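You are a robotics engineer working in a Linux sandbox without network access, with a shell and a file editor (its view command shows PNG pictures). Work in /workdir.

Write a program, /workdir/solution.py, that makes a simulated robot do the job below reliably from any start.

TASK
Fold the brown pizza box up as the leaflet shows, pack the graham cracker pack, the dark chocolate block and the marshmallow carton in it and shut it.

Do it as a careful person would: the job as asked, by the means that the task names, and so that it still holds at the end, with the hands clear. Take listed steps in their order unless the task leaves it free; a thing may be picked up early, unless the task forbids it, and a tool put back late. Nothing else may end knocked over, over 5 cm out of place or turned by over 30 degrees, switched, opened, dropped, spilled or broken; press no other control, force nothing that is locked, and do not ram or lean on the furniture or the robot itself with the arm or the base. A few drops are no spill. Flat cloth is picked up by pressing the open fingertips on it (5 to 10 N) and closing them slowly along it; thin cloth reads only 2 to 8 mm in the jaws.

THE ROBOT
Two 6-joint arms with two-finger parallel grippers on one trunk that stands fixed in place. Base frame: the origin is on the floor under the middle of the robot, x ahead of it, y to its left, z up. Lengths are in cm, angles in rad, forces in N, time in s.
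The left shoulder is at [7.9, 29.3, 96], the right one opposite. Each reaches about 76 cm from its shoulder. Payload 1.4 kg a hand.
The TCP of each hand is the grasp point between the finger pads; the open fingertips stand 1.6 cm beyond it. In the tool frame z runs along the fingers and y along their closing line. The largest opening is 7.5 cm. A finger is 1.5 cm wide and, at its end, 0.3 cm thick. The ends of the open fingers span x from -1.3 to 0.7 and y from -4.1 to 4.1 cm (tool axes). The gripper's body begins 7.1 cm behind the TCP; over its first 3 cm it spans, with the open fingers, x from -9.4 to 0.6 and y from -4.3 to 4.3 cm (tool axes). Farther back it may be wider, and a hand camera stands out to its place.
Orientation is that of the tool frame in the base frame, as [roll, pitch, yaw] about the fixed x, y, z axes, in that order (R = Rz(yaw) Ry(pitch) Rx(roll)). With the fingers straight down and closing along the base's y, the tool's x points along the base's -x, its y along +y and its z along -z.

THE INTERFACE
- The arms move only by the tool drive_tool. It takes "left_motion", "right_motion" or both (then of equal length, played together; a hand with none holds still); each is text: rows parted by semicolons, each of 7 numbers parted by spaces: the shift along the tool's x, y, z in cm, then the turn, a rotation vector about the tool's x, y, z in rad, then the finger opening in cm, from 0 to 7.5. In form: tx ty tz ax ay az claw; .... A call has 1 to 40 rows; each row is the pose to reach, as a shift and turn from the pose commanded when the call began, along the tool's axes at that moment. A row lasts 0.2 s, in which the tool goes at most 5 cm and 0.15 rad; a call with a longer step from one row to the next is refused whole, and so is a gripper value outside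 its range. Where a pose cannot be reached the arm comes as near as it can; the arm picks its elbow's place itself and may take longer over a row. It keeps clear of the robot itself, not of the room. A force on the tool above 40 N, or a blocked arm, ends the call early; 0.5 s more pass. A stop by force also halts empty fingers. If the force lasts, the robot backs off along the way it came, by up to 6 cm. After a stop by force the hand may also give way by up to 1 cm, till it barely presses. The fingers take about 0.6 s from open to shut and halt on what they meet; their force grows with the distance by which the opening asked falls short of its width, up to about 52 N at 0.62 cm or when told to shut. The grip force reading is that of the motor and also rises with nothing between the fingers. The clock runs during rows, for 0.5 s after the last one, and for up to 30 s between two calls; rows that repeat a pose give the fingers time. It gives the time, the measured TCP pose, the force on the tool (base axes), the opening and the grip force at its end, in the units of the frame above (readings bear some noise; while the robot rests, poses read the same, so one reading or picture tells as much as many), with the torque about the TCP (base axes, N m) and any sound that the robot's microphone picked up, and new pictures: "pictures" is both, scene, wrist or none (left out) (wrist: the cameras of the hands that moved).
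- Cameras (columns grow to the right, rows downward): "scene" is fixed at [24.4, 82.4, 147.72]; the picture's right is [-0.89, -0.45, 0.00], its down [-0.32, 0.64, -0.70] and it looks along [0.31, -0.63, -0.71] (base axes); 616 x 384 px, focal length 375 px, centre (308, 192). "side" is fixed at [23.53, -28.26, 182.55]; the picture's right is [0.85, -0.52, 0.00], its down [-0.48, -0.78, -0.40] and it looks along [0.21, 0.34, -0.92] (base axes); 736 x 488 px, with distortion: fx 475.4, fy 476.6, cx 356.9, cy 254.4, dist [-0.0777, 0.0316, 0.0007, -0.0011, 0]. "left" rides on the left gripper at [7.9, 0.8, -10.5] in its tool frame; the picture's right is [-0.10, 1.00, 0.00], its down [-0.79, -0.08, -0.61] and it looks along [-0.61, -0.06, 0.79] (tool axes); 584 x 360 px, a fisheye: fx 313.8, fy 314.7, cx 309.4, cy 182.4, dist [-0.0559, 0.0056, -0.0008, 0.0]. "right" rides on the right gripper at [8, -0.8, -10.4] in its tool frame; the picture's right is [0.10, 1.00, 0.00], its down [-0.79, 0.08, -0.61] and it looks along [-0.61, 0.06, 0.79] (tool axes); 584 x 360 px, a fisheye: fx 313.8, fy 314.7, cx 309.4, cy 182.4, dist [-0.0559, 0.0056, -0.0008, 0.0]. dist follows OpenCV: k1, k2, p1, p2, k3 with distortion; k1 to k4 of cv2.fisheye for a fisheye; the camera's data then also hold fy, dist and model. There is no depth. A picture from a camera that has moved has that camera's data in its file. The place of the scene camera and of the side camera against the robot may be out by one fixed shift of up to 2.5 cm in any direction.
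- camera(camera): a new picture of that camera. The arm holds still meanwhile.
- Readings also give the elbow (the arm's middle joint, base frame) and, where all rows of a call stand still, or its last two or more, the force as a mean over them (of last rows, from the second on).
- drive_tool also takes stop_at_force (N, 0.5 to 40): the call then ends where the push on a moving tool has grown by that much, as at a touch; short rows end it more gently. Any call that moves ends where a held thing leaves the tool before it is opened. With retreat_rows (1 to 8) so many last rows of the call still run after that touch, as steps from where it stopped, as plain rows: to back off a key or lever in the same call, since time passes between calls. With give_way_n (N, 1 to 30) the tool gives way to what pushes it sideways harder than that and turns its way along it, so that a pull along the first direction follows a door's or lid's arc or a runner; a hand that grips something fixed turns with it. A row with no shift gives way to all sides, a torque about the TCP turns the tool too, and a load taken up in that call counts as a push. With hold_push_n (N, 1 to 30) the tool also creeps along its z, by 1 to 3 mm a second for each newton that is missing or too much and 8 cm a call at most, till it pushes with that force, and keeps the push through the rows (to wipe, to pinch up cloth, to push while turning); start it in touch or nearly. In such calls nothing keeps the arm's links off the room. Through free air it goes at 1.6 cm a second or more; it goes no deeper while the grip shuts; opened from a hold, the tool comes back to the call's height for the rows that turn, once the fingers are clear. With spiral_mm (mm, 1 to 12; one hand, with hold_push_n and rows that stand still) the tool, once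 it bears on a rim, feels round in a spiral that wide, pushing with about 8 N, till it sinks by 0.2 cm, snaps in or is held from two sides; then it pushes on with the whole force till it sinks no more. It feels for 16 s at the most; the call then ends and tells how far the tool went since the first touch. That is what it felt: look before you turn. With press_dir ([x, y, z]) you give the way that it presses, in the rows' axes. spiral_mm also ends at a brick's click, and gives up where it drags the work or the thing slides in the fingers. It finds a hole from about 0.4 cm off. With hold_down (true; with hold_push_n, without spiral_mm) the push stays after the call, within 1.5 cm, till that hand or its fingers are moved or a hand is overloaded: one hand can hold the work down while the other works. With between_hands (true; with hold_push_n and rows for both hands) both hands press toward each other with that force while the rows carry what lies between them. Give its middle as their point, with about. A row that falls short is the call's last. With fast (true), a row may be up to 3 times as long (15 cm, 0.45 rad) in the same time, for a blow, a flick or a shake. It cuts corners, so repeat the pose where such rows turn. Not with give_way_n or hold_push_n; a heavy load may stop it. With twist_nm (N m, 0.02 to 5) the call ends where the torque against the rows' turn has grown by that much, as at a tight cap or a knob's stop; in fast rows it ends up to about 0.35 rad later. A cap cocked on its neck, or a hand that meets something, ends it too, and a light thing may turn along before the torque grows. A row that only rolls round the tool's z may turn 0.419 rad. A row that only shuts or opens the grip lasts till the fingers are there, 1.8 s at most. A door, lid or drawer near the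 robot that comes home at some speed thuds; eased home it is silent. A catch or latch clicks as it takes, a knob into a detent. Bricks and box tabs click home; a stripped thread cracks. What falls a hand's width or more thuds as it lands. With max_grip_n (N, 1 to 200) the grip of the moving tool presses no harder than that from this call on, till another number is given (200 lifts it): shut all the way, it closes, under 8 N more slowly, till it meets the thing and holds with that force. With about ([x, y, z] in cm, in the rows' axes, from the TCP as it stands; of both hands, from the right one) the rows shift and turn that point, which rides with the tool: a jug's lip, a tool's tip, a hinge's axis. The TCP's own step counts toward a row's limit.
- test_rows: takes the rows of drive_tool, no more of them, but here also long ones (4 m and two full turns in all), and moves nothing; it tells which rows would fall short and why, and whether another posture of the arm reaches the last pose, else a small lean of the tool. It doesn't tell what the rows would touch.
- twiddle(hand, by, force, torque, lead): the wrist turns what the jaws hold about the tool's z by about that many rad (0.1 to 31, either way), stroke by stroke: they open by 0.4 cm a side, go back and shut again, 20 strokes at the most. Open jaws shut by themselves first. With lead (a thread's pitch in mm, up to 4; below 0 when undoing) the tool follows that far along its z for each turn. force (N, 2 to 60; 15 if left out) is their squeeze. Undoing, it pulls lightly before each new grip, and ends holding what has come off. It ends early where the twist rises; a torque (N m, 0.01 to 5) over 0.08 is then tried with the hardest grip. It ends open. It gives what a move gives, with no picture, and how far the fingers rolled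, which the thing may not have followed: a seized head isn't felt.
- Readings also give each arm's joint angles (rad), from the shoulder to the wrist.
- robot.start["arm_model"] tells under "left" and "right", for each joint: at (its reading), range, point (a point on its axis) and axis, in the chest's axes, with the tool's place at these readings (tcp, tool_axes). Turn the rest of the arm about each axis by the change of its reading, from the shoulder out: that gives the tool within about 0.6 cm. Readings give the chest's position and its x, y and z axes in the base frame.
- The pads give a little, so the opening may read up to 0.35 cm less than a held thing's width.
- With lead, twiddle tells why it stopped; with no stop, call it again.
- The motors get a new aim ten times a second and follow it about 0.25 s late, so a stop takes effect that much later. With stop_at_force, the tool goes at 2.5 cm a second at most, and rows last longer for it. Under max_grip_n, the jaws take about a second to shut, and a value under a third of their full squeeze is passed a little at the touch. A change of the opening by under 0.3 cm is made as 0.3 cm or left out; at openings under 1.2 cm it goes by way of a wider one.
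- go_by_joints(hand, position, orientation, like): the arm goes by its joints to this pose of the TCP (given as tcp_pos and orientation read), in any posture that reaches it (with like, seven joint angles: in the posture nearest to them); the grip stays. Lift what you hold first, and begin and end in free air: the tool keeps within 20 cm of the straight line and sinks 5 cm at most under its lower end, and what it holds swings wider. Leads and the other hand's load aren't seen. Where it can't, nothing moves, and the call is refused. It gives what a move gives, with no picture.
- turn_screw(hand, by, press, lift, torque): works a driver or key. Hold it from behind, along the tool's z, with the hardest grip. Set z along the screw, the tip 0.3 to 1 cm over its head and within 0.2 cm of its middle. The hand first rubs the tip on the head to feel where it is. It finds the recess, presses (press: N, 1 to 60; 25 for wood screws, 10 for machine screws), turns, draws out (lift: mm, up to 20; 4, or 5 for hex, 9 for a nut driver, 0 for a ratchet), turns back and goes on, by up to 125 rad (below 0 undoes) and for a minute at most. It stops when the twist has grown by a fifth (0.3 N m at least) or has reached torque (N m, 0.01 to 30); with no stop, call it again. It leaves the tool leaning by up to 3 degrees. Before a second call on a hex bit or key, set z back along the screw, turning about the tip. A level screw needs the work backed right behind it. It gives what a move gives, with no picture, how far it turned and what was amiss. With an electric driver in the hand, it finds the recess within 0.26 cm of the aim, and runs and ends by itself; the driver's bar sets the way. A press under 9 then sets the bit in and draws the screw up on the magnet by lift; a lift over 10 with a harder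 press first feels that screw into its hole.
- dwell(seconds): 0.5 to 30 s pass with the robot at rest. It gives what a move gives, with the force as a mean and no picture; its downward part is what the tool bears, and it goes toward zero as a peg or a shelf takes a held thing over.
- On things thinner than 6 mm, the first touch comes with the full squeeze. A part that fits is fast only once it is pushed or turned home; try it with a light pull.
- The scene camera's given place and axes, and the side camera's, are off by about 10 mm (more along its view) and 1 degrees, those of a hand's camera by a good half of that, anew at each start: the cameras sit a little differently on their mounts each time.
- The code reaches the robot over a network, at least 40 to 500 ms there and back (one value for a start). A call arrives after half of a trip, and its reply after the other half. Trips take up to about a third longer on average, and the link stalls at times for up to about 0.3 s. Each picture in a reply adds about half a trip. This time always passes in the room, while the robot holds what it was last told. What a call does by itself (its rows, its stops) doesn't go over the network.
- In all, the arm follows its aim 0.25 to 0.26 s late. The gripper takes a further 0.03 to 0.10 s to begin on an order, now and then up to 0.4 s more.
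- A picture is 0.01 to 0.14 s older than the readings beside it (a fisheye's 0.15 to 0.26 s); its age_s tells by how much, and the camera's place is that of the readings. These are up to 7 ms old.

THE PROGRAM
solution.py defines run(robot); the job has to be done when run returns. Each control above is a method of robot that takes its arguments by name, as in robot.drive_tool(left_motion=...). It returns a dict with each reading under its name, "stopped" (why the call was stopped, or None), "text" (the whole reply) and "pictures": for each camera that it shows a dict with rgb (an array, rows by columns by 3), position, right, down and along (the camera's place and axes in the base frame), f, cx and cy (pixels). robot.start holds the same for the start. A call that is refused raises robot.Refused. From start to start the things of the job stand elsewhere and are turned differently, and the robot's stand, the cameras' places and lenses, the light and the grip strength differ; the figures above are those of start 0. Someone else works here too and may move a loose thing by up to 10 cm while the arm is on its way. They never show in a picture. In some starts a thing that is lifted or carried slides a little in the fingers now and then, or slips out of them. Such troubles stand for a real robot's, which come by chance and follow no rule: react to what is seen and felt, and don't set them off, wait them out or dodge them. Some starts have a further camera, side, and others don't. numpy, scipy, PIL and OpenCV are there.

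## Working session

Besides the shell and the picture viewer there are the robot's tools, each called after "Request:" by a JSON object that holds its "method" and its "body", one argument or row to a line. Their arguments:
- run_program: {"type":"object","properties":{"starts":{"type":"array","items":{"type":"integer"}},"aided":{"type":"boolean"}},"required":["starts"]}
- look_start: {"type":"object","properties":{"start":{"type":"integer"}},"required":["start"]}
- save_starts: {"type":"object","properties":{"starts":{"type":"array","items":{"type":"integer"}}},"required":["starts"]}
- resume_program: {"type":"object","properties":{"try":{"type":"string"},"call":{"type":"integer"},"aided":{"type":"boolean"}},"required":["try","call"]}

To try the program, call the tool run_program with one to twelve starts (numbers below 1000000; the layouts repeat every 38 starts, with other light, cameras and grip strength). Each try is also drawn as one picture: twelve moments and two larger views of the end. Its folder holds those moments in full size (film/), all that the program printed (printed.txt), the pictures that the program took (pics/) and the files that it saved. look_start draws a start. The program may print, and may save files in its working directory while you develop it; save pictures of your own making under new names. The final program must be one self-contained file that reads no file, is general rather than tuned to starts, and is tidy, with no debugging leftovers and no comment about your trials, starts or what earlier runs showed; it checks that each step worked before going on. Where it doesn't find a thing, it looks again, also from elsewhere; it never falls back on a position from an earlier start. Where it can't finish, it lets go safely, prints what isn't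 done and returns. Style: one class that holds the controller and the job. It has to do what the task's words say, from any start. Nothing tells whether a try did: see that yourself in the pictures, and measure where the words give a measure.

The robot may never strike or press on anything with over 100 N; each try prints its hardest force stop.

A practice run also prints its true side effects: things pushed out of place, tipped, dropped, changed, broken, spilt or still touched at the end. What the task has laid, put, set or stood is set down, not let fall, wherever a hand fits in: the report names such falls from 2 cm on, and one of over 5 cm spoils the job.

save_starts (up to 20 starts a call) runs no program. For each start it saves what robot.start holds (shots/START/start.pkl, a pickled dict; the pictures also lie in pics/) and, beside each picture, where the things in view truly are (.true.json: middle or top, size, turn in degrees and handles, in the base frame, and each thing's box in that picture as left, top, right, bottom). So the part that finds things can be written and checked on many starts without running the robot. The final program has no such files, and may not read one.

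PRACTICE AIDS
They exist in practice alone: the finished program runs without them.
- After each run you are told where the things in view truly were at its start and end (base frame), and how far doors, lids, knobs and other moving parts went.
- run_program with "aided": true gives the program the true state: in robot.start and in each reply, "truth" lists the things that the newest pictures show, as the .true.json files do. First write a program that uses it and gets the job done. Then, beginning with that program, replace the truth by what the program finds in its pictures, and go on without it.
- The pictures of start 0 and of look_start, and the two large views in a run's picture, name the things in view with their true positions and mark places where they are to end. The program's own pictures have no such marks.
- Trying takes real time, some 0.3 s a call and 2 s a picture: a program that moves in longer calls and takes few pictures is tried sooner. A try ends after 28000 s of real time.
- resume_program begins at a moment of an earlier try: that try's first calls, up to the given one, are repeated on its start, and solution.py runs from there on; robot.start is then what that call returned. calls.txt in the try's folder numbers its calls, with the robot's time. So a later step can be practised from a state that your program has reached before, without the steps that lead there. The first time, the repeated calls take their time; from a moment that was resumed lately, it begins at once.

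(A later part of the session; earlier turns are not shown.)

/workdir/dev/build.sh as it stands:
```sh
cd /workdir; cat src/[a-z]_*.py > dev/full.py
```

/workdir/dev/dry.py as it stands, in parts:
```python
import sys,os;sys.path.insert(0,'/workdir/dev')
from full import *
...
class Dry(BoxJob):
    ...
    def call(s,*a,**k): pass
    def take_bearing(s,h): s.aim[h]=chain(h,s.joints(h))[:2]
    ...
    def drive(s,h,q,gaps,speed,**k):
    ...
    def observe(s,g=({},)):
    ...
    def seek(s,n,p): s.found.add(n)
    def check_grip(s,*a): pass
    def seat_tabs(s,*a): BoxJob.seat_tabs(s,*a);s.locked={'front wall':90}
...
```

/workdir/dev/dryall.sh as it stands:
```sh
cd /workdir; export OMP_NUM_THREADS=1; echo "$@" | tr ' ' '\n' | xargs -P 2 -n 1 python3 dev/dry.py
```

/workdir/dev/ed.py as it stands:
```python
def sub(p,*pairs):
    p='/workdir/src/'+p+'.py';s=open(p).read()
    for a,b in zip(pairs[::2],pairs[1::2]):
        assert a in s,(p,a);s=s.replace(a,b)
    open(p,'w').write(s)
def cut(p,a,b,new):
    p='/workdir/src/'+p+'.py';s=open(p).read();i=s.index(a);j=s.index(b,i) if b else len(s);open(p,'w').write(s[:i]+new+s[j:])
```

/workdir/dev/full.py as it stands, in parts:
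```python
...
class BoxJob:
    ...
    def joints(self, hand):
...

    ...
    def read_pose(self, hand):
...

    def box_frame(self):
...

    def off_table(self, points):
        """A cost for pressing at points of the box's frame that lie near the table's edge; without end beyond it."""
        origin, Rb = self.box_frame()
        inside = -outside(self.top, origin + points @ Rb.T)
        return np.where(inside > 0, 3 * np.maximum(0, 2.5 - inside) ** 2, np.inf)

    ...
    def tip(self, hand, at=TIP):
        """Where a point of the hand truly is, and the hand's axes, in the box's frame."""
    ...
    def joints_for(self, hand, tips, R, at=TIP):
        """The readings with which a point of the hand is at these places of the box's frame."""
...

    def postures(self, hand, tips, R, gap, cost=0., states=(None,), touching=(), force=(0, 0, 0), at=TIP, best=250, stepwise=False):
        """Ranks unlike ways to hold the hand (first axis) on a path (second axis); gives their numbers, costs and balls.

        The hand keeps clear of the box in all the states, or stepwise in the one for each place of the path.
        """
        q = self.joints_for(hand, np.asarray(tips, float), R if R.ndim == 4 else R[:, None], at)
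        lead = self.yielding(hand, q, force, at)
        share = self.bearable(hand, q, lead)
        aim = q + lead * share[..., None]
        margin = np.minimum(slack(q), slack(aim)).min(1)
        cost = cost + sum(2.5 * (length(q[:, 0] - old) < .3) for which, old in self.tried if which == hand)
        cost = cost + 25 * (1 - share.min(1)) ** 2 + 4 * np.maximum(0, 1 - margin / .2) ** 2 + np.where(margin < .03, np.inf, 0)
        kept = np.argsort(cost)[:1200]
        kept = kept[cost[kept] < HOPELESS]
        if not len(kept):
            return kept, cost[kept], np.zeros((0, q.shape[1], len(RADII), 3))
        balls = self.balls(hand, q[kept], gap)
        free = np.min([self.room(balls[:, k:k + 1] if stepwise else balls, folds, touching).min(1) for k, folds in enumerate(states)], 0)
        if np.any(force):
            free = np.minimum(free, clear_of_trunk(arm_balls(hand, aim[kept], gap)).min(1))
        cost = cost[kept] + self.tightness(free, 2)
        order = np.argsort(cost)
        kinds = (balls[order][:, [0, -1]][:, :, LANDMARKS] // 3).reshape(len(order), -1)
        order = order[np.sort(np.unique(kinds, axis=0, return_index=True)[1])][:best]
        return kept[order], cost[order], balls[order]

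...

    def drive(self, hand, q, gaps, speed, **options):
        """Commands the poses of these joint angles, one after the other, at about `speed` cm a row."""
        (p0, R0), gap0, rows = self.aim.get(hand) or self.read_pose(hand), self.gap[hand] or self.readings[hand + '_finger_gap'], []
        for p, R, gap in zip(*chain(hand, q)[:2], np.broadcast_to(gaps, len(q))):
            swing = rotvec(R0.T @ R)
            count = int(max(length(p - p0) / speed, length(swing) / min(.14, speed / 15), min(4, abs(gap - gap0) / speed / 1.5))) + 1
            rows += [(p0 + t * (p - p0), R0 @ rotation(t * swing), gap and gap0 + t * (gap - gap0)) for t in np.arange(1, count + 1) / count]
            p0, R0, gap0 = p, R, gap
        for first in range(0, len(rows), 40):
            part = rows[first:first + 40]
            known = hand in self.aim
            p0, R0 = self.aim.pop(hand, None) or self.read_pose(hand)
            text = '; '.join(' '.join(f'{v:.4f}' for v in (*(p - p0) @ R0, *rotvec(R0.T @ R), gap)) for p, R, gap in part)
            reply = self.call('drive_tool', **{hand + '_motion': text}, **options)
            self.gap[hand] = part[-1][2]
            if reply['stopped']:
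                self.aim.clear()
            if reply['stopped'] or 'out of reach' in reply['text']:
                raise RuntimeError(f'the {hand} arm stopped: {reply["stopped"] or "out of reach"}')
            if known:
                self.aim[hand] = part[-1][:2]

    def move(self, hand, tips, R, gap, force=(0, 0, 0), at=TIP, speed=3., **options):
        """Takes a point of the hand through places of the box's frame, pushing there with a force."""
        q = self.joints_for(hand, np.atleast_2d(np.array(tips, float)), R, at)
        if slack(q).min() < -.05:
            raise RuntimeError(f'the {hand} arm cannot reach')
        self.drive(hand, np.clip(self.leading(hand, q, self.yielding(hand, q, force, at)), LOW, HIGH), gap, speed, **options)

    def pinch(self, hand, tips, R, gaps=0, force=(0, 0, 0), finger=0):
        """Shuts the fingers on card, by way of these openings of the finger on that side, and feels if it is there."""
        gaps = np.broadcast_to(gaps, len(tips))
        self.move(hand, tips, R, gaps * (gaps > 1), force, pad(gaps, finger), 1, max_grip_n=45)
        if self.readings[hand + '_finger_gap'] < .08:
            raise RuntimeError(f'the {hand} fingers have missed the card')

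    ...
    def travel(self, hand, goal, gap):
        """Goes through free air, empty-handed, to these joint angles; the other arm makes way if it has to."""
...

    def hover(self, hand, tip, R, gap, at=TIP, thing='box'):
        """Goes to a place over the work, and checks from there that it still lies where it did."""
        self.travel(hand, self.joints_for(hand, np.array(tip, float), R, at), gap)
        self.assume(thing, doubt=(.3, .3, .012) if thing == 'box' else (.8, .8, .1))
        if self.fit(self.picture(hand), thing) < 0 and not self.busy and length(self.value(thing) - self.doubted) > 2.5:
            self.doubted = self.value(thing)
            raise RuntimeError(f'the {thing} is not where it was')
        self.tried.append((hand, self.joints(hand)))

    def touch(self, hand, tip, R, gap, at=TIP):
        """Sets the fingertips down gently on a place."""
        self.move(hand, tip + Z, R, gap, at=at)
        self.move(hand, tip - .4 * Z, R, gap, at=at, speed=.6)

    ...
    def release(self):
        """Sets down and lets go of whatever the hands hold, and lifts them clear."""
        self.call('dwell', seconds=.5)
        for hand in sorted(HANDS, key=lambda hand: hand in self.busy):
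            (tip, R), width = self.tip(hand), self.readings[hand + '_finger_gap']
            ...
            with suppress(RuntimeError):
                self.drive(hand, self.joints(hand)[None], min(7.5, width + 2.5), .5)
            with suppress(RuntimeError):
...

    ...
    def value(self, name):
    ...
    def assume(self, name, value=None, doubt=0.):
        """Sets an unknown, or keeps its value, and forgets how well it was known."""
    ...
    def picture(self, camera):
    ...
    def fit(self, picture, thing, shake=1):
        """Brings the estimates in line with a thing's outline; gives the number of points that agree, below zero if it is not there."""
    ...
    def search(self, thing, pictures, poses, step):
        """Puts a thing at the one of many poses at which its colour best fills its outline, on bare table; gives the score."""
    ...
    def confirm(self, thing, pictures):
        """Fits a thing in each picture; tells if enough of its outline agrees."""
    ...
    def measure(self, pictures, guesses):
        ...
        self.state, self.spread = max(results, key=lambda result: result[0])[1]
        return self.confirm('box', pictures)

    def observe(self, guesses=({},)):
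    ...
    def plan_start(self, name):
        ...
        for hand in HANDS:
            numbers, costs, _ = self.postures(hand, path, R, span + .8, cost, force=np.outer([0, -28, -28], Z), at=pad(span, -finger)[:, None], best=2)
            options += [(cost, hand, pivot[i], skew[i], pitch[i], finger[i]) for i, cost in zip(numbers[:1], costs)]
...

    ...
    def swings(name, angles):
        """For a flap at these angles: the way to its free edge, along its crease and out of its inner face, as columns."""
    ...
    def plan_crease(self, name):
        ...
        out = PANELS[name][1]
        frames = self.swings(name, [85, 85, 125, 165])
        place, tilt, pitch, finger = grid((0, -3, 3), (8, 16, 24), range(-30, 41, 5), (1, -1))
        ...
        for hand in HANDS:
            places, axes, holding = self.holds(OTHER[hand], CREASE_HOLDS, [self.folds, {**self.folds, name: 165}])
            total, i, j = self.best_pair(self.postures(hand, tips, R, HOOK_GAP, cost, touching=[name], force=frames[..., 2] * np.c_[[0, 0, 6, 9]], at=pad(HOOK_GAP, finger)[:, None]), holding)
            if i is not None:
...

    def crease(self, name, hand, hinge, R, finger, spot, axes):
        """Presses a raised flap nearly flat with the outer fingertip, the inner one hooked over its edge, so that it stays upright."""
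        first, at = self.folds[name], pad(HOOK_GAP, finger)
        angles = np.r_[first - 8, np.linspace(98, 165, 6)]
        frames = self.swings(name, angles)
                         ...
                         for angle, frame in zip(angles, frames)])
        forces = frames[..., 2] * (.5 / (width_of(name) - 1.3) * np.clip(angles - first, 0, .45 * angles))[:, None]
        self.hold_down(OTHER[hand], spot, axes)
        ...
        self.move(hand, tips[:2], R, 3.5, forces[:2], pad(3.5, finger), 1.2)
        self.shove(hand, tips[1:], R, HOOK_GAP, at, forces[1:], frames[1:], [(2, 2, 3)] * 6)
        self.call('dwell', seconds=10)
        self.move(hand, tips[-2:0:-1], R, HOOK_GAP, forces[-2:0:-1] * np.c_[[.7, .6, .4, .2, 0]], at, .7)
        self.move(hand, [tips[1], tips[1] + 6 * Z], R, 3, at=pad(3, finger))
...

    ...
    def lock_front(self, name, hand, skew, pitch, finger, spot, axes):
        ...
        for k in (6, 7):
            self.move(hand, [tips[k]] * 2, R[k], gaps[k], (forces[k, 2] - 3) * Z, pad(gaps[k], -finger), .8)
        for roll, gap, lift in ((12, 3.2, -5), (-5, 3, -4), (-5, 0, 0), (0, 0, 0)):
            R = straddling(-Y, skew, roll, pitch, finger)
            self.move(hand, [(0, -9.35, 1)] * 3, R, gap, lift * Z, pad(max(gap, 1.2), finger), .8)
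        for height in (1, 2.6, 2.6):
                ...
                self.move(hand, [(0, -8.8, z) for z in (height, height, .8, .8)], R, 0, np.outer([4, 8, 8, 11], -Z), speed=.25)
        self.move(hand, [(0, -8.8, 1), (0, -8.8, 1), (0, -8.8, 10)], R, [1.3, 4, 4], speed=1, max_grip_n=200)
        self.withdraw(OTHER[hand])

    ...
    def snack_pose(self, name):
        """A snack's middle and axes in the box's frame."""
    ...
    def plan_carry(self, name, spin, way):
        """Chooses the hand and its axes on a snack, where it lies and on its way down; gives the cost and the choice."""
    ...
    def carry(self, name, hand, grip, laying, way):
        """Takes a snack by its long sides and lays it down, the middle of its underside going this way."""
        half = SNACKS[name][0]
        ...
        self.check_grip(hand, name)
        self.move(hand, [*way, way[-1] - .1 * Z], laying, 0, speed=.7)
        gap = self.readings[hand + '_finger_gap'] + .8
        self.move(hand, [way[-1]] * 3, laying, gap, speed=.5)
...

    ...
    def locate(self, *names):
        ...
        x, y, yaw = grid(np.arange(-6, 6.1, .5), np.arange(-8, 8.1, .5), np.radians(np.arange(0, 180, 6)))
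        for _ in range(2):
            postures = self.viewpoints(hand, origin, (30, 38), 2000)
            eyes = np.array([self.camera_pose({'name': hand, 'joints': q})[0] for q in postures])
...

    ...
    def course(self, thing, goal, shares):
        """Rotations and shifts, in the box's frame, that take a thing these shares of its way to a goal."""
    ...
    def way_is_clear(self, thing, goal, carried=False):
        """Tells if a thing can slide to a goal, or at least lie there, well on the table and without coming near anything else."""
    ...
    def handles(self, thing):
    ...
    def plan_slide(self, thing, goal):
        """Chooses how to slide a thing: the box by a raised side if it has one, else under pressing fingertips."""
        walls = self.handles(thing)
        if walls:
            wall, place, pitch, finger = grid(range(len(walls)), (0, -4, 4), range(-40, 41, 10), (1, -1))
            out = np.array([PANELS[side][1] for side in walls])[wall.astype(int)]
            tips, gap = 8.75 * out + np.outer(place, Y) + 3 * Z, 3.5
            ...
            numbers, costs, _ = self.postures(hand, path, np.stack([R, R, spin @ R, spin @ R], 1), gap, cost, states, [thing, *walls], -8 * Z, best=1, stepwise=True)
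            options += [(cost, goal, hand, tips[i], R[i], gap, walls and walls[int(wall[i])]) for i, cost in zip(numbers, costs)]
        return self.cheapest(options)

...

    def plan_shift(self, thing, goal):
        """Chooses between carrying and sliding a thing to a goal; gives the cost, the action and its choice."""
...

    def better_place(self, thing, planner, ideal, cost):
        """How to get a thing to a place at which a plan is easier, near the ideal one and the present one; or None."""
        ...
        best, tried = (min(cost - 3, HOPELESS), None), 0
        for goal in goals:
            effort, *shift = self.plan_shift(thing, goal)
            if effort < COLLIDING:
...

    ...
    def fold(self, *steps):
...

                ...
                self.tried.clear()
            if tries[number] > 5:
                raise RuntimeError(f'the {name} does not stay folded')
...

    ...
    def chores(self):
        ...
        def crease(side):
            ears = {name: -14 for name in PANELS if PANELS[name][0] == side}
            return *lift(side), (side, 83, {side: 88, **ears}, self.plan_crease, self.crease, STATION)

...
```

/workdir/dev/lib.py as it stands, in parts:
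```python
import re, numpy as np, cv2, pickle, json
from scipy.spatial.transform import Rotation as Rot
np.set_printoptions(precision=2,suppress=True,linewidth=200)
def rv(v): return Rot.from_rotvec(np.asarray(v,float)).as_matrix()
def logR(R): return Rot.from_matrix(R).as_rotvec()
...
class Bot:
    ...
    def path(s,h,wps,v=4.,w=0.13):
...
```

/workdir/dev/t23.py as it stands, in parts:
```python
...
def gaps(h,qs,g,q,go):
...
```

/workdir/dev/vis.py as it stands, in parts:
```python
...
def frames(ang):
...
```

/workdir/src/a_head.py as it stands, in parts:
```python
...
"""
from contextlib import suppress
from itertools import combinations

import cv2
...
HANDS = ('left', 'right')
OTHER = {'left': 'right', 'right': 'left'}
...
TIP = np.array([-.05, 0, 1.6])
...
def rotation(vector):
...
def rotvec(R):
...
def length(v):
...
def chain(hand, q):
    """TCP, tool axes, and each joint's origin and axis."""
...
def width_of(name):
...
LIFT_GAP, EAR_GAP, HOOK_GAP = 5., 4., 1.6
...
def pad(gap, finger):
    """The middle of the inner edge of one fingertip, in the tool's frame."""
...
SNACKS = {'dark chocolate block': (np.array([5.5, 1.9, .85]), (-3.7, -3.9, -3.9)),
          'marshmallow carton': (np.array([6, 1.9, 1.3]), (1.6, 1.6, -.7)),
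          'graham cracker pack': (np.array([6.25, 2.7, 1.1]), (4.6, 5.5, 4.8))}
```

```bash
cd /workdir; cp -r src src_081; cat > dev/e29.py <<'P'
import sys;sys.path.insert(0,'/workdir/dev')
from ed import *
sub('a_head.py'[:-3],"from contextlib import suppress\nfrom itertools import combinations\n","import re\nfrom contextlib import suppress\nfrom itertools import combinations, product\n")
# ---- going on after card has slid out from between open fingers
cut('c_rig',"    def drive(self","    def move(self",'''    def drive(self, hand, q, gaps, speed, **options):
        """Commands the poses of these joint angles, one after the other, at about `speed` cm a row."""
        self.follow(hand, zip(*chain(hand, q)[:2], np.broadcast_to(gaps, len(q))), speed, **options)

    def follow(self, hand, poses, speed, **options):
        """Commands places, axes and openings. Card that slides out from between open fingers stops the arms, but is no trouble."""
        (p0, R0), gap0, rows = self.aim.get(hand) or self.read_pose(hand), self.gap[hand] or self.readings[hand + '_finger_gap'], []
        for p, R, gap in poses:
            swing = rotvec(R0.T @ R)
            count = int(max(length(p - p0) / speed, length(swing) / min(.14, speed / 15), min(4, abs(gap - gap0) / speed / 1.5))) + 1
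            rows += [(p0 + t * (p - p0), R0 @ rotation(t * swing), gap and gap0 + t * (gap - gap0)) for t in np.arange(1, count + 1) / count]
            p0, R0, gap0 = p, R, gap
        for first in range(0, len(rows), 40):
            part, aims, other = rows[first:first + 40], dict(self.aim), OTHER[hand]
            p0, R0 = self.aim.pop(hand, None) or self.read_pose(hand)
            text = '; '.join(' '.join(f'{v:.4f}' for v in (*(p - p0) @ R0, *rotvec(R0.T @ R), gap)) for p, R, gap in part)
            reply = self.call('drive_tool', **{hand + '_motion': text}, **options)
            self.gap[hand] = part[-1][2]
            if reply['stopped']:
                self.aim.clear()
                slid = re.search(r'row (\\d+).*left the tool', reply['stopped'])
                rest = rows[first + int(slid[1]) - 1:] if slid else []
                if rest and rest[0][2]:
                    if other in self.busy and other in aims:
                        self.take_bearing(other)
                        self.follow(other, [(*aims[other], self.gap[other])], 1.5)
                    self.take_bearing(hand)
                    self.gap[hand] = rest[0][2]
                    return self.follow(hand, rest, speed, **options)
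            if reply['stopped'] or 'out of reach' in reply['text']:
                raise RuntimeError(f'the {hand} arm stopped: {reply["stopped"] or "out of reach"}')
            if hand in aims:
                self.aim[hand] = part[-1][:2]

''')
sub('c_rig',"min(7.5, width + 2.5), .5)","7.5 if self.gap[hand] else np.clip(width + 1.5, 4.5, 7.5) * (width > .08), .5)")
cut('c_rig',"    def hover(self","    def touch(self",'''    def glance(self, hand, thing):
        """Tells if a thing still lies where it did, as far as a hand's camera sees it; a doubt is not raised twice."""
        self.assume(thing, doubt=(.3, .3, .012) if thing == 'box' else (.8, .8, .1))
        if self.fit(self.picture(hand), thing) >= 0 or self.busy or length(self.value(thing) - self.doubted) < 2.5:
            return True
        self.doubted = self.value(thing)
        return False

    def hover(self, hand, tip, R, gap, at=TIP, thing='box'):
        """Goes to a place over the work, and checks from there that it still lies where it did."""
        self.travel(hand, self.joints_for(hand, np.array(tip, float), R, at), gap)
        if not self.glance(hand, thing):
            raise RuntimeError(f'the {thing} is not where it was')
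        self.tried.append((hand, self.joints(hand)))

''')
# ---- the press that starts a flap must be firm
sub('c_rig',"at=TIP, best=250, stepwise=False):","at=TIP, best=250, stepwise=False, firm=25):",
 "cost + 25 * (1 - share.min(1)) ** 2","cost + firm * (1 - share.min(1)) ** 2",
 "or stepwise in the one for each place of the path.\n","or stepwise in the one for each place of the path.\n        `firm` is the cost of a posture in which the soft joints cannot bring up the force.\n")
sub('e_fold',"at=pad(span, -finger)[:, None], best=2)","at=pad(span, -finger)[:, None], best=2, firm=70)")
# ---- crease
sub('e_fold',"frames = self.swings(name, [85, 85, 125, 165])","frames = self.swings(name, [85, 85, 125, 148])",
 "{**self.folds, name: 165}","{**self.folds, name: 148}","np.c_[[0, 0, 6, 9]]","np.c_[[0, 0, 5, 15]]",
 "Presses a raised flap nearly flat with","Presses a raised side far over with",
 "angles = np.r_[first - 8, np.linspace(98, 165, 6)]","angles = np.array([first - 8, 98, 112, 126, 137, 142, 145, 146])",
 "forces = frames[..., 2] * (.5 / (width_of(name) - 1.3) * np.clip(angles - first, 0, .45 * angles))[:, None]","forces = frames[..., 2] * np.c_[[0, 1.5, 3, 4.5, 7, 11, 14.5, 15.5]]",
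 "[(2, 2, 3)] * 6)","[(4, 2, 2)] * 7)",
 "self.move(hand, tips[-2:0:-1], R, HOOK_GAP, forces[-2:0:-1] * np.c_[[.7, .6, .4, .2, 0]], at, .7)",
 "self.move(hand, tips[-2:0:-1], R, HOOK_GAP, forces[-2:0:-1] * np.c_[[.7, .6, .6, .4, .2, 0]], at, .7)")
sub('k_job',"(side, 83, {side: 88, **ears}","(side, 87.5, {side: 88, **ears}","tries[number] > 5","tries[number] > 7")
# ---- lock
sub('g_front',"pad(gaps[k], -finger), .8)\n","pad(gaps[k], -finger), .8)\n        if self.tip(hand, pad(gaps[-1], -finger))[0][2] > 5.6:\n            raise RuntimeError('the inner wall is caught on the ears')\n",
 "R, [1.3, 4, 4], speed=1, max_grip_n=200)","R, [1.3, 7.5, 7.5], speed=1, max_grip_n=200)")
# ---- packing
sub('i_pack','''the middle of its underside going this way."""''','''the middle of its underside going this way; or back, if that is blocked."""''',
'''        self.move(hand, [*way, way[-1] - .1 * Z], laying, 0, speed=.7)
''','''        if self.glance(hand, 'box'):
            self.move(hand, [*way, way[-1] - .1 * Z], laying, 0, speed=.7)
        if self.tip(hand)[0][2] > way[-1, 2] + 1.3:
            self.move(hand, np.r_[self.tip(hand)[0][:2], way[0, 2] + 4], laying, 0, speed=1.5)
            self.swing(hand, tip + 7 * Z, R)
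            way, laying = [tip], R
            self.move(hand, tip, R, 0, speed=.7)
''',
'''        origin, Rb = self.box_frame()
        hand = HANDS[int(origin[1] < 15)]
''','',
'''        for _ in range(2):
            postures''','''        for look in range(3):
            origin = self.box_frame()[0]
            hand = HANDS[int(origin[1] < 15)]
            postures''',
'''            self.confirm('box', pictures)
''','''            if not self.confirm('box', pictures):
                self.observe()
                if not look:
                    continue
''')
cut('k_job',"    def plan_shift(self","    def better_place",'''    def plan_transfer(self, name, goal):
        """Chooses how to carry a snack to a free place; gives the cost, the action and its choice."""
        if not self.way_is_clear(name, goal, True):
            return np.inf,
        (middle, axes), ((spin,), (shift,)) = self.snack_pose(name), self.course(name, goal, [1])
        cost, *choice = self.plan_carry(name, spin @ axes, (spin @ middle + shift) * [1, 1, 0] + np.outer([3, 0], Z))
        return cost, self.carry, *choice

''')
sub('k_job','''        walls = self.handles(thing)
        if walls:''','''        walls = self.handles(thing)
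        if not (walls or goal[2] == self.value(thing)[2]) or not self.way_is_clear(thing, goal):
            return np.inf,
        if walls:''',"[(cost, goal, hand, tips[i]","[(cost, self.slide, goal, hand, tips[i]",
"else under pressing fingertips.","else, without turning, under pressing fingertips.",
'''        for goal in goals:
            effort, *shift = self.plan_shift(thing, goal)''','''        for plan_shift, goal in product([self.plan_transfer] * (thing in SNACKS) + [self.plan_slide], goals):
            effort, *shift = plan_shift(thing, goal)''')
P
python3 dev/e29.py && bash dev/build.sh; sed -i 's/    def check_grip(s,\*a): pass/    def check_grip(s,*a): pass\n    def glance(s,*a): return True/' dev/dry.py; (time bash dev/dryall.sh 3 4 5 17 22 29 31 36) 2>&1 | cut -c1-420
```

```text
3 58s @51,20,0.2 {dcb44,-13>44,-31} {mc60,-6>46,-22} {gcp32,-5>58,-34} [>40,8,0.2] [>42,5,-0.1] raise:fs=7 [>42,14,0.2] [>44,8,0.6] [>44,8,0.3] 
4 77s @52,11,0.4 {dcb55,-20>44,-31} {gcp43,-15>46,-22} [>42,5,0.4] [>42,11,0.0] raise:fs=9 [>44,8,0.0] fold_:nfe=11 fold_:nbe=12 [>46,-1,0.3] 
17 51s @37,10,-0.3 [gcp60,-14>48,-19,-1.4] {gcp48,-19>50,-19} [>40,11,-0.3] [>40,11,0.0] [>42,8,-0.1] raise:fs=7 [>42,14,0.2] [>46,5,0.6] [>44,8,0.3] 
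5 78s @48,19,-0.2 {mc50,-20>44,-31} {dcb66,-16>46,-22} {gcp41,-7>44,-40} [>48,17,-0.2] start:ns=16 [>42,8,-0.2] [>40,11,0.0] [>40,11,-0.1] [>44,8,0.0] fold_:nfe=16 [>44,8,0.2] fold_:nbe=9 [>40,8,0.0] [>44,-4,0.2] [>46,8,0.6] [>44,8,0.3] 
22 61s @38,26,-0.5 {mc43,-14>44,-31} {gcp31,-7>40,-19} [dcb63,-6>54,-28,-1.6] [>38,11,-0.5] [>40,11,-0.1] [>42,14,0.2] [>44,5,0.6] [>42,8,0.3] 
29 66s @39,10,-0.2 {gcp29,-22>42,-40} {mc56,-19>52,-28} [>36,8,-0.1] [>36,11,0.0] raise:fs=10 [>42,14,0.2] [>42,11,0.8] [>42,14,0.5] [>40,8,0.2] 
36 62s @49,10,0.4 [mc70,-5>56,-28,-2.2] [>44,5,0.4] [>42,8,0.0] [>42,14,0.2] [>46,8,0.6] [>44,8,0.2] 
31 78s @31,20,0.4 {mc47,-10>44,-31} {dcb38,-7>46,-22} {gcp22,-2>60,-34} [>40,8,0.4] [>38,11,0.0] raise:fs=9 [>42,14,0.2] [>46,8,0.6] [>44,5,0.3] 

real	4m30.204s
user	8m6.240s
sys	0m38.223s
```

Request:
{"method": "run_program", "body": {
  "starts": [29,31,0,1,2,6,7,8],
  "aided": true
}}

```text
start 29: the program ran to its end; ended at 2246 s after 771 calls; force stops 0; side effects: none; picture: runs/082_start29/film.png
truly, at the start (base frame, cm): brown pizza box middle [38.7, 9.6, 74.1], turned -11.0 degrees; graham cracker pack middle [28.6, -22.4, 75.1], turned 36.0 degrees; brown pizza box inside top [38.7, 9.8, 74.3], turned -11.0 degrees; dark chocolate block middle [40.6, -26.3, 74.8], turned -94.0 degrees; marshmallow carton middle [55.6, -18.6, 75.3], turned 156.0 degrees; brown pizza box left side middle [27.5, 11.9, 74.1], turned to -0.0 degrees (shut 90.0, open 0.0); brown pizza box front wall middle [36.3, -2.1, 74.1], turned to -0.0 degrees (shut 90.0, open 0.0); brown pizza box left front ear middle [25.2, 0.3, 74.1], turned to -0.0 degrees (shut 90.0, open 0.0); brown pizza box wall top middle [35.7, -5.1, 74.1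], turned to -0.0 degrees (shut 90.0, open 0.0); brown pizza box back wall middle [41.0, 21.3, 74.1], turned to -0.0 degrees (shut 90.0, open 0.0); brown pizza box left back ear middle [29.8, 23.4, 74.1], turned to 0.0 degrees (shut 90.0, open 0.0); brown pizza box inner wall middle [35.1, -8.1, 74.1], turned to -0.0 degrees (shut 90.0, open 0.0); brown pizza box right side middle [49.9, 7.3, 74.1], turned to -0.0 degrees (shut 90.0, open 0.0); brown pizza box right front ear middle [47.5, -4.2, 74.1], turned to -0.0 degrees (shut 90.0, open 0.0); brown pizza box right back ear middle [52.2, 18.9, 74.1], turned to 0.0 degrees (shut 90.0, open 0.0); brown pizza box lid middle [43.3, 32.5, 74.1], turned to 0.0 degrees (shut 90.0, open 0.0)
truly, at the end (base frame, cm): brown pizza box middle [40.3, 6.1, 74.1], turned 17.0 degrees
truly, parts that move: brown pizza box left side turns from 90 (shut) to 0 (open) degrees: -0 at the start, -0 to 148.6 on the way, 89.7 at the end; brown pizza box front wall turns from 90 (shut) to 0 (open) degrees: -0 at the start, -0.3 to 90.5 on the way, 89.6 at the end; brown pizza box left front ear turns from 90 (shut) to 0 (open) degrees: -0 at the start, -29.2 to 165.6 on the way, 89.6 at the end; brown pizza box wall top turns from 90 (shut) to 0 (open) degrees: -0 at the start, -0.2 to 97.2 on the way, 80.7 at the end; brown pizza box back wall turns from 90 (shut) to 0 (open) degrees: -0 at the start, -0.7 to 90.5 on the way, 87.8 at the end; brown pizza box left back ear turns from 90 (shut) to 0 (open) degrees: 0 at the start, -29.6 to 155.4 on the way, 89.5 at the end; brown pizza box inner wall turns from 90 (shut) to 0 (open) degrees: -0 at the start, -0 to 112.4 on the way, 98.5 at the end; brown pizza box right side turns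 from 90 (shut) to 0 (open) degrees: -0 at the start, -0 to 145.5 on the way, 89.7 at the end
Starting this step afresh, as the left fingers have missed the card.
Starting this step afresh, as the box is not where it was.

start 31: the program ran to its end; ended at 2087 s after 786 calls; force stops 0; side effects: none; picture: runs/082_start31/film.png
truly, at the start (base frame, cm): brown pizza box middle [31.0, 19.7, 74.1], turned 21.0 degrees; graham cracker pack middle [22.3, -2.2, 75.1], turned -34.0 degrees; brown pizza box inside top [30.9, 19.9, 74.3], turned 21.0 degrees; dark chocolate block middle [38.5, -6.6, 74.8], turned -97.0 degrees; marshmallow carton middle [47.0, -9.5, 75.3], turned -93.0 degrees; brown pizza box left front ear middle [24.6, 4.7, 74.1], turned to -0.0 degrees (shut 90.0, open 0.0); brown pizza box inner wall middle [37.5, 2.8, 74.1], turned to -0.0 degrees (shut 90.0, open 0.0); brown pizza box wall top middle [36.4, 5.7, 74.1], turned to -0.0 degrees (shut 90.0, open 0.0); brown pizza box front wall middle [35.3, 8.6, 74.1], turned to -0.0 degrees (shut 90.0, open 0.0); brown pizza box back wall middle [26.7, 30.8, 74.1], turned to -0.0 degrees (shut 90.0, open 0.0); brown pizza box right side middle [41.7, 23.8, 74.1], turned to -0.0 degrees (shut 90.0, open 0.0); brown pizza box right back ear middle [37.5, 34.8, 74.1], turned to 0.0 degrees (shut 90.0, open 0.0); brown pizza box left side middle [20.3, 15.6, 74.1], turned to 0.0 degrees (shut 90.0, open 0.0); brown pizza box left back ear middle [16.2, 26.6, 74.1], turned to 0.0 degrees (shut 90.0, open 0.0); brown pizza box right front ear middle [45.9, 12.8, 74.1], turned to -0.0 degrees (shut 90.0, open 0.0); brown pizza box lid middle [22.7, 41.5, 74.1], turned to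 -0.0 degrees (shut 90.0, open 0.0)
truly, at the end (base frame, cm): brown pizza box middle [43.8, 4.3, 74.1], turned 36.0 degrees; graham cracker pack middle [56.3, -21.8, 75.1], turned -179.0 degrees; brown pizza box inside top [43.7, 4.5, 74.3], turned 36.0 degrees; dark chocolate block middle [46.7, 0.0, 75.1], turned -144.0 degrees; marshmallow carton middle [43.5, 4.3, 75.6], turned 36.0 degrees; brown pizza box lid flap middle [25.4, 30.0, 82.7], turned to 54.3 degrees (shut 90.0, open 0.0); brown pizza box left lid wing middle [23.9, 17.7, 79.8], turned to 84.5 degrees (shut 90.0, open 0.0); brown pizza box lid middle [30.5, 22.9, 77.6], turned to 13.8 degrees (shut 90.0, open 0.0); brown pizza box right lid wing middle [37.4, 27.3, 79.8], turned to 89.4 degrees (shut 90.0, open 0.0)
truly, parts that move: brown pizza box left front ear turns from 90 (shut) to 0 (open) degrees: -0 at the start, -28 to 165.2 on the way, 89.9 at the end; brown pizza box inner wall turns from 90 (shut) to 0 (open) degrees: -0 at the start, -0 to 112.7 on the way, 97.8 at the end; brown pizza box wall top turns from 90 (shut) to 0 (open) degrees: -0 at the start, -0.2 to 97.1 on the way, 81.4 at the end; brown pizza box front wall turns from 90 (shut) to 0 (open) degrees: -0 at the start, -0.7 to 90.5 on the way, 89.6 at the end; brown pizza box back wall turns from 90 (shut) to 0 (open) degrees: -0 at the start, -0.3 to 52.8 on the way, 5.8 at the end; brown pizza box right side turns from 90 (shut) to 0 (open) degrees: -0 at the start, -0 to 145.5 on the way, 88.8 at the end; brown pizza box right back ear turns from 90 (shut) to 0 (open) degrees: 0 at the start, -21.4 to 166.9 on the way, 86.9 at the end; brown pizza box left side turns from 90 (shut) to 0 (open) degrees: 0 at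 the start, 0 to 148.4 on the way, 88.7 at the end
Starting this step afresh, as the marshmallow carton is not in the fingers as it should be.
Starting this step afresh, as the right arm stopped: out of reach.
Giving up, as the marshmallow carton does not get into the box. Not done: packing the marshmallow carton, packing the graham cracker pack, checking what is packed, shutting the lid.

start 0: the program ran to its end; ended at 1957 s after 774 calls; force stops 0; side effects: none; picture: runs/082_start0/film.png
truly, at the start (base frame, cm): brown pizza box middle [53.1, 22.7, 74.1], turned 26.0 degrees; graham cracker pack middle [43.5, -20.8, 75.1], turned 113.0 degrees; brown pizza box inside top [53.0, 22.9, 74.3], turned 26.0 degrees; dark chocolate block middle [57.6, -28.4, 74.8], turned 78.0 degrees; marshmallow carton middle [62.4, -11.9, 75.3], turned -113.0 degrees; brown pizza box left side middle [42.8, 17.8, 74.1], turned to -0.0 degrees (shut 90.0, open 0.0); brown pizza box left back ear middle [37.7, 28.3, 74.1], turned to 0.0 degrees (shut 90.0, open 0.0); brown pizza box left front ear middle [48.0, 7.2, 74.1], turned to -0.0 degrees (shut 90.0, open 0.0); brown pizza box back wall middle [47.9, 33.5, 74.1], turned to -0.0 degrees (shut 90.0, open 0.0); brown pizza box front wall middle [58.3, 12.0, 74.1], turned to -0.0 degrees (shut 90.0, open 0.0); brown pizza box left lid wing middle [33.5, 39.5, 74.1], turned to 0.0 degrees (shut 90.0, open 0.0); brown pizza box wall top middle [59.7, 9.2, 74.1], turned to -0.0 degrees (shut 90.0, open 0.0); brown pizza box inner wall middle [61.0, 6.5, 74.1], turned to -0.0 degrees (shut 90.0, open 0.0); brown pizza box lid middle [42.9, 43.7, 74.1], turned to 0.0 degrees (shut 90.0, open 0.0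); brown pizza box right side middle [63.4, 27.7, 74.1], turned to -0.0 degrees (shut 90.0, open 0.0); brown pizza box right back ear middle [58.2, 38.3, 74.1], turned to 0.0 degrees (shut 90.0, open 0.0)
truly, at the end (base frame, cm): brown pizza box wall top middle [44.8, -11.3, 79.7], turned to 80.4 degrees (shut 90.0, open 0.0); brown pizza box front wall middle [44.9, -11.6, 76.9], turned to 89.6 degrees (shut 90.0, open 0.0); brown pizza box inner wall middle [44.7, -10.9, 77.0], turned to 98.7 degrees (shut 90.0, open 0.0)
truly, parts that move: brown pizza box left side turns from 90 (shut) to 0 (open) degrees: -0 at the start, -0 to 149.1 on the way, 89.5 at the end; brown pizza box left back ear turns from 90 (shut) to 0 (open) degrees: 0 at the start, -31.7 to 165.4 on the way, 89.6 at the end; brown pizza box left front ear turns from 90 (shut) to 0 (open) degrees: -0 at the start, -31.3 to 165.2 on the way, 89.6 at the end; brown pizza box back wall turns from 90 (shut) to 0 (open) degrees: -0 at the start, -1.3 to 90.5 on the way, 90 at the end; brown pizza box front wall turns from 90 (shut) to 0 (open) degrees: -0 at the start, -0.1 to 90.5 on the way, 89.6 at the end; brown pizza box left lid wing turns from 90 (shut) to 0 (open) degrees: 0 at the start, 0 to 153.7 on the way, 88.1 at the end; brown pizza box wall top turns from 90 (shut) to 0 (open) degrees: -0 at the start, -0.2 to 97.3 on the way, 80.4 at the end; brown pizza box inner wall turns from 90 (shut) to 0 (open) degrees: -0 at the start, -0 to 114.1 on the way, 98.7 at the end
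Starting this step afresh, as the graham cracker pack is not in the fingers as it should be.

start 1: the program ran to its end; ended at 2323 s after 860 calls; force stops 0; side effects: none; picture: runs/082_start1/film.png
truly, at the start (base frame, cm): brown pizza box middle [33.6, 8.8, 74.1], turned 9.0 degrees; graham cracker pack middle [25.8, -23.7, 75.1], turned -106.0 degrees; brown pizza box inside top [33.6, 8.9, 74.3], turned 9.0 degrees; dark chocolate block middle [37.5, -26.8, 74.8], turned -130.0 degrees; marshmallow carton middle [52.0, -22.6, 75.3], turned 39.0 degrees; brown pizza box left side middle [22.3, 7.1, 74.1], turned to -0.0 degrees (shut 90.0, open 0.0); brown pizza box left front ear middle [24.1, -4.6, 74.1], turned to -0.0 degrees (shut 90.0, open 0.0); brown pizza box front wall middle [35.4, -3.0, 74.1], turned to -0.0 degrees (shut 90.0, open 0.0); brown pizza box wall top middle [35.8, -6.1, 74.1], turned to -0.0 degrees (shut 90.0, open 0.0); brown pizza box inner wall middle [36.3, -9.1, 74.1], turned to -0.0 degrees (shut 90.0, open 0.0); brown pizza box left back ear middle [20.6, 18.7, 74.1], turned to 0.0 degrees (shut 90.0, open 0.0); brown pizza box back wall middle [31.8, 20.6, 74.1], turned to -0.0 degrees (shut 90.0, open 0.0); brown pizza box right side middle [44.9, 10.5, 74.1], turned to -0.0 degrees (shut 90.0, open 0.0); brown pizza box right front ear middle [46.6, -1.1, 74.1], turned to -0.0 degrees (shut 90.0, open 0.0); brown pizza box right back ear middle [43.1, 22.1, 74.1], turned to 0.0 degrees (shut 90.0, open 0.0); brown pizza box left lid wing middle [19.8, 30.6, 74.1], turned to 0.0 degrees (shut 90.0, open 0.0)
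truly, at the end (base frame, cm): brown pizza box middle [46.5, 3.8, 74.1], turned 32.0 degrees; graham cracker pack middle [43.8, 8.1, 75.4], turned -147.0 degrees; brown pizza box inside top [46.4, 3.9, 74.3], turned 32.0 degrees; dark chocolate block middle [48.7, -0.3, 75.1], turned -146.0 degrees; marshmallow carton middle [46.8, 3.1, 75.6], turned 34.0 degrees; brown pizza box back wall middle [41.4, 11.8, 76.9], turned to 82.7 degrees (shut 90.0, open 0.0); brown pizza box lid middle [44.9, 6.3, 84.9], turned to 60.0 degrees (shut 90.0, open 0.0)
truly, parts that move: brown pizza box left side turns from 90 (shut) to 0 (open) degrees: -0 at the start, -0 to 149.7 on the way, 89.2 at the end; brown pizza box left front ear turns from 90 (shut) to 0 (open) degrees: -0 at the start, -33.6 to 165.7 on the way, 89.6 at the end; brown pizza box front wall turns from 90 (shut) to 0 (open) degrees: -0 at the start, -0.1 to 90.5 on the way, 89.5 at the end; brown pizza box wall top turns from 90 (shut) to 0 (open) degrees: -0 at the start, -0.2 to 97.2 on the way, 81.9 at the end; brown pizza box inner wall turns from 90 (shut) to 0 (open) degrees: -0 at the start, -0 to 113.1 on the way, 97.2 at the end; brown pizza box left back ear turns from 90 (shut) to 0 (open) degrees: 0 at the start, -34 to 166.6 on the way, 89.1 at the end; brown pizza box back wall turns from 90 (shut) to 0 (open) degrees: -0 at the start, -0.6 to 90.5 on the way, 82.7 at the end; brown pizza box right side turns from 90 (shut) to 0 (open) degrees: -0 at the start, -0 to 145.9 on the way, 89.2 at the end
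Starting this step afresh, as no free way for the right arm.
Giving up, as the hands cannot get at the box. Not done: shutting the lid.

start 2: the program ran to its end; ended at 1768 s after 681 calls; force stops 0; side effects: none; picture: runs/082_start2/film.png
truly, at the start (base frame, cm): brown pizza box middle [38.1, 19.2, 74.1], turned 5.0 degrees; graham cracker pack middle [30.1, -14.4, 75.1], turned -160.0 degrees; brown pizza box inside top [38.1, 19.4, 74.3], turned 5.0 degrees; dark chocolate block middle [49.7, -20.2, 74.8], turned -37.0 degrees; marshmallow carton middle [47.6, -9.9, 75.3], turned -175.0 degrees; brown pizza box left side middle [26.8, 18.2, 74.1], turned to -0.0 degrees (shut 90.0, open 0.0); brown pizza box left front ear middle [27.8, 6.5, 74.1], turned to -0.0 degrees (shut 90.0, open 0.0); brown pizza box front wall middle [39.2, 7.3, 74.1], turned to -0.0 degrees (shut 90.0, open 0.0); brown pizza box wall top middle [39.4, 4.2, 74.1], turned to -0.0 degrees (shut 90.0, open 0.0); brown pizza box inner wall middle [39.7, 1.2, 74.1], turned to -0.0 degrees (shut 90.0, open 0.0); brown pizza box left back ear middle [25.8, 29.9, 74.1], turned to 0.0 degrees (shut 90.0, open 0.0); brown pizza box back wall middle [37.1, 31.1, 74.1], turned to -0.0 degrees (shut 90.0, open 0.0); brown pizza box right side middle [49.5, 20.2, 74.1], turned to -0.0 degrees (shut 90.0, open 0.0); brown pizza box right front ear middle [50.5, 8.4, 74.1], turned to -0.0 degrees (shut 90.0, open 0.0); brown pizza box right back ear middle [48.5, 31.9, 74.1], turned to 0.0 degrees (shut 90.0, open 0.0); brown pizza box left lid wing middle [25.8, 41.9, 74.1], turned to 0.0 degrees (shut 90.0, open 0.0)
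truly, at the end (base frame, cm): brown pizza box middle [40.7, 9.2, 74.1], turned 30.0 degrees; dark chocolate block middle [42.9, 5.1, 75.1], turned 32.0 degrees
truly, parts that move: brown pizza box left side turns from 90 (shut) to 0 (open) degrees: -0 at the start, -0 to 148.2 on the way, 89.2 at the end; brown pizza box left front ear turns from 90 (shut) to 0 (open) degrees: -0 at the start, -27.8 to 166.7 on the way, 89.6 at the end; brown pizza box front wall turns from 90 (shut) to 0 (open) degrees: -0 at the start, -0.1 to 90.5 on the way, 89.6 at the end; brown pizza box wall top turns from 90 (shut) to 0 (open) degrees: -0 at the start, -0.2 to 97.4 on the way, 80.7 at the end; brown pizza box inner wall turns from 90 (shut) to 0 (open) degrees: -0 at the start, -0 to 112 on the way, 98.4 at the end; brown pizza box left back ear turns from 90 (shut) to 0 (open) degrees: 0 at the start, -27.9 to 166.1 on the way, 89.4 at the end; brown pizza box back wall turns from 90 (shut) to 0 (open) degrees: -0 at the start, -0.6 to 90.5 on the way, 87.3 at the end; brown pizza box right side turns from 90 (shut) to 0 (open) degrees: -0 at the start, -0 to 145.5 on the way, 89.1 at the end

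start 6: the program ran to its end; ended at 2031 s after 698 calls; force stops 0; side effects: none; picture: runs/082_start6/film.png
truly, at the start (base frame, cm): brown pizza box middle [41.0, 12.8, 74.1], turned 8.0 degrees; graham cracker pack middle [41.6, -28.4, 75.1], turned -85.0 degrees; brown pizza box inside top [41.0, 13.0, 74.3], turned 8.0 degrees; dark chocolate block middle [59.9, -26.0, 74.8], turned -166.0 degrees; marshmallow carton middle [63.3, -3.1, 75.3], turned 165.0 degrees; brown pizza box left side middle [29.7, 11.3, 74.1], turned to -0.0 degrees (shut 90.0, open 0.0); brown pizza box back wall middle [39.4, 24.6, 74.1], turned to -0.0 degrees (shut 90.0, open 0.0); brown pizza box left back ear middle [28.1, 22.9, 74.1], turned to 0.0 degrees (shut 90.0, open 0.0); brown pizza box front wall middle [42.6, 1.0, 74.1], turned to -0.0 degrees (shut 90.0, open 0.0); brown pizza box right side middle [52.3, 14.3, 74.1], turned to -0.0 degrees (shut 90.0, open 0.0); brown pizza box inner wall middle [43.4, -5.1, 74.1], turned to -0.0 degrees (shut 90.0, open 0.0); brown pizza box left front ear middle [31.2, -0.4, 74.1], turned to -0.0 degrees (shut 90.0, open 0.0); brown pizza box right back ear middle [50.7, 26.0, 74.1], turned to 0.0 degrees (shut 90.0, open 0.0); brown pizza box wall top middle [43.0, -2.1, 74.1], turned to -0.0 degrees (shut 90.0, open 0.0); brown pizza box lid middle [37.9, 35.9, 74.1], turned to 0.0 degrees (shut 90.0, open 0.0); brown pizza box left lid wing middle [27.6, 34.9, 74.1], turned to 0.0 degrees (shut 90.0, open 0.0)
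truly, at the end (base frame, cm): brown pizza box left back ear middle [35.8, 14.8, 76.9], turned to 89.6 degrees (shut 90.0, open 0.0)
truly, parts that move: brown pizza box left side turns from 90 (shut) to 0 (open) degrees: -0 at the start, -0 to 148 on the way, 89.5 at the end; brown pizza box back wall turns from 90 (shut) to 0 (open) degrees: -0 at the start, -0.4 to 90.5 on the way, 89.8 at the end; brown pizza box left back ear turns from 90 (shut) to 0 (open) degrees: 0 at the start, -27.8 to 165.9 on the way, 89.6 at the end; brown pizza box front wall turns from 90 (shut) to 0 (open) degrees: -0 at the start, -0.1 to 90.5 on the way, 89.6 at the end; brown pizza box right side turns from 90 (shut) to 0 (open) degrees: -0 at the start, -0 to 146.3 on the way, 89.5 at the end; brown pizza box inner wall turns from 90 (shut) to 0 (open) degrees: -0 at the start, -0 to 113.5 on the way, 99.2 at the end; brown pizza box left front ear turns from 90 (shut) to 0 (open) degrees: -0 at the start, -27.8 to 165.4 on the way, 89.6 at the end; brown pizza box right back ear turns from 90 (shut) to 0 (open) degrees: 0 at the start, -23.7 to 167.1 on the way, 89.6 at the end
Starting this step afresh, as the graham cracker pack is not in the fingers as it should be.

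start 7: the program ran to its end; ended at 1794 s after 721 calls; force stops 0; side effects: none; picture: runs/082_start7/film.png
truly, at the start (base frame, cm): brown pizza box middle [30.1, 7.0, 74.1], turned 30.0 degrees; graham cracker pack middle [25.4, -20.9, 75.1], turned 174.0 degrees; brown pizza box inside top [30.0, 7.2, 74.3], turned 30.0 degrees; dark chocolate block middle [37.8, -36.0, 74.8], turned 140.0 degrees; marshmallow carton middle [49.3, -13.9, 75.3], turned -168.0 degrees; brown pizza box left side middle [20.2, 1.4, 74.1], turned to 0.0 degrees (shut 90.0, open 0.0); brown pizza box left front ear middle [26.0, -8.8, 74.1], turned to -0.0 degrees (shut 90.0, open 0.0); brown pizza box back wall middle [24.2, 17.4, 74.1], turned to -0.0 degrees (shut 90.0, open 0.0); brown pizza box inner wall middle [39.0, -8.6, 74.1], turned to -0.0 degrees (shut 90.0, open 0.0); brown pizza box left back ear middle [14.4, 11.6, 74.1], turned to 0.0 degrees (shut 90.0, open 0.0); brown pizza box front wall middle [36.0, -3.3, 74.1], turned to -0.0 degrees (shut 90.0, open 0.0); brown pizza box wall top middle [37.5, -6.0, 74.1], turned to -0.0 degrees (shut 90.0, open 0.0); brown pizza box right side middle [40.0, 12.7, 74.1], turned to -0.0 degrees (shut 90.0, open 0.0); brown pizza box right back ear middle [34.2, 22.9, 74.1], turned to 0.0 degrees (shut 90.0, open 0.0); brown pizza box right front ear middle [45.8, 2.5, 74.1], turned to -0.0 degrees (shut 90.0, open 0.0); brown pizza box lid middle [18.5, 27.3, 74.1], turned to -0.0 degrees (shut 90.0, open 0.0)
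truly, at the end (base frame, cm): brown pizza box middle [43.6, 6.9, 74.1], turned 9.0 degrees
truly, parts that move: brown pizza box left side turns from 90 (shut) to 0 (open) degrees: 0 at the start, 0 to 148.6 on the way, 89.5 at the end; brown pizza box left front ear turns from 90 (shut) to 0 (open) degrees: -0 at the start, -29.2 to 166.3 on the way, 89.6 at the end; brown pizza box back wall turns from 90 (shut) to 0 (open) degrees: -0 at the start, -0.5 to 90.5 on the way, 89.3 at the end; brown pizza box inner wall turns from 90 (shut) to 0 (open) degrees: -0 at the start, -0 to 113.9 on the way, 99.2 at the end; brown pizza box left back ear turns from 90 (shut) to 0 (open) degrees: 0 at the start, -29.6 to 165.3 on the way, 89.6 at the end; brown pizza box front wall turns from 90 (shut) to 0 (open) degrees: -0 at the start, -0.5 to 90.5 on the way, 89.6 at the end; brown pizza box wall top turns from 90 (shut) to 0 (open) degrees: -0 at the start, -0.2 to 97.6 on the way, 79.9 at the end; brown pizza box right side turns from 90 (shut) to 0 (open) degrees: -0 at the start, -0 to 147.3 on the way, 89.5 at the end
Starting this step afresh, as the graham cracker pack is not in the fingers as it should be.

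start 8: the program ran to its end; ended at 1877 s after 689 calls; force stops 0; side effects: none; picture: runs/082_start8/film.png
truly, at the start (base frame, cm): brown pizza box middle [41.4, 16.9, 74.1], turned -6.0 degrees; graham cracker pack middle [36.8, -21.6, 75.1], turned -169.0 degrees; brown pizza box inside top [41.4, 17.1, 74.3], turned -6.0 degrees; dark chocolate block middle [32.4, -5.1, 74.8], turned -16.0 degrees; marshmallow carton middle [54.9, -6.8, 75.3], turned -25.0 degrees; brown pizza box left side middle [30.0, 18.1, 74.1], turned to 0.0 degrees (shut 90.0, open 0.0); brown pizza box left front ear middle [28.8, 6.5, 74.1], turned to -0.0 degrees (shut 90.0, open 0.0); brown pizza box front wall middle [40.1, 5.1, 74.1], turned to -0.0 degrees (shut 90.0, open 0.0); brown pizza box wall top middle [39.8, 2.0, 74.1], turned to -0.0 degrees (shut 90.0, open 0.0); brown pizza box inner wall middle [39.5, -1.0, 74.1], turned to -0.0 degrees (shut 90.0, open 0.0); brown pizza box left back ear middle [31.3, 29.8, 74.1], turned to 0.0 degrees (shut 90.0, open 0.0); brown pizza box back wall middle [42.6, 28.8, 74.1], turned to -0.0 degrees (shut 90.0, open 0.0); brown pizza box right side middle [52.7, 15.8, 74.1], turned to -0.0 degrees (shut 90.0, open 0.0); brown pizza box right front ear middle [51.5, 4.1, 74.1], turned to -0.0 degrees (shut 90.0, open 0.0); brown pizza box right back ear middle [53.9, 27.4, 74.1], turned to 0.0 degrees (shut 90.0, open 0.0); brown pizza box left lid wing middle [33.5, 41.6, 74.1], turned to 0.0 degrees (shut 90.0, open 0.0)
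truly, at the end (base frame, cm): 
truly, parts that move: brown pizza box left side turns from 90 (shut) to 0 (open) degrees: 0 at the start, 0 to 148.3 on the way, 89.5 at the end; brown pizza box left front ear turns from 90 (shut) to 0 (open) degrees: -0 at the start, -27.9 to 165.6 on the way, 89.6 at the end; brown pizza box front wall turns from 90 (shut) to 0 (open) degrees: -0 at the start, -0.1 to 90.6 on the way, 89.6 at the end; brown pizza box wall top turns from 90 (shut) to 0 (open) degrees: -0 at the start, -0.2 to 97.6 on the way, 80.8 at the end; brown pizza box inner wall turns from 90 (shut) to 0 (open) degrees: -0 at the start, -0 to 113.3 on the way, 98.3 at the end; brown pizza box left back ear turns from 90 (shut) to 0 (open) degrees: 0 at the start, -28.3 to 166.6 on the way, 89.6 at the end; brown pizza box back wall turns from 90 (shut) to 0 (open) degrees: -0 at the start, -0.9 to 90.5 on the way, 90 at the end; brown pizza box right side turns from 90 (shut) to 0 (open) degrees: -0 at the start, -0 to 143.5 on the way, 89.5 at the end
```

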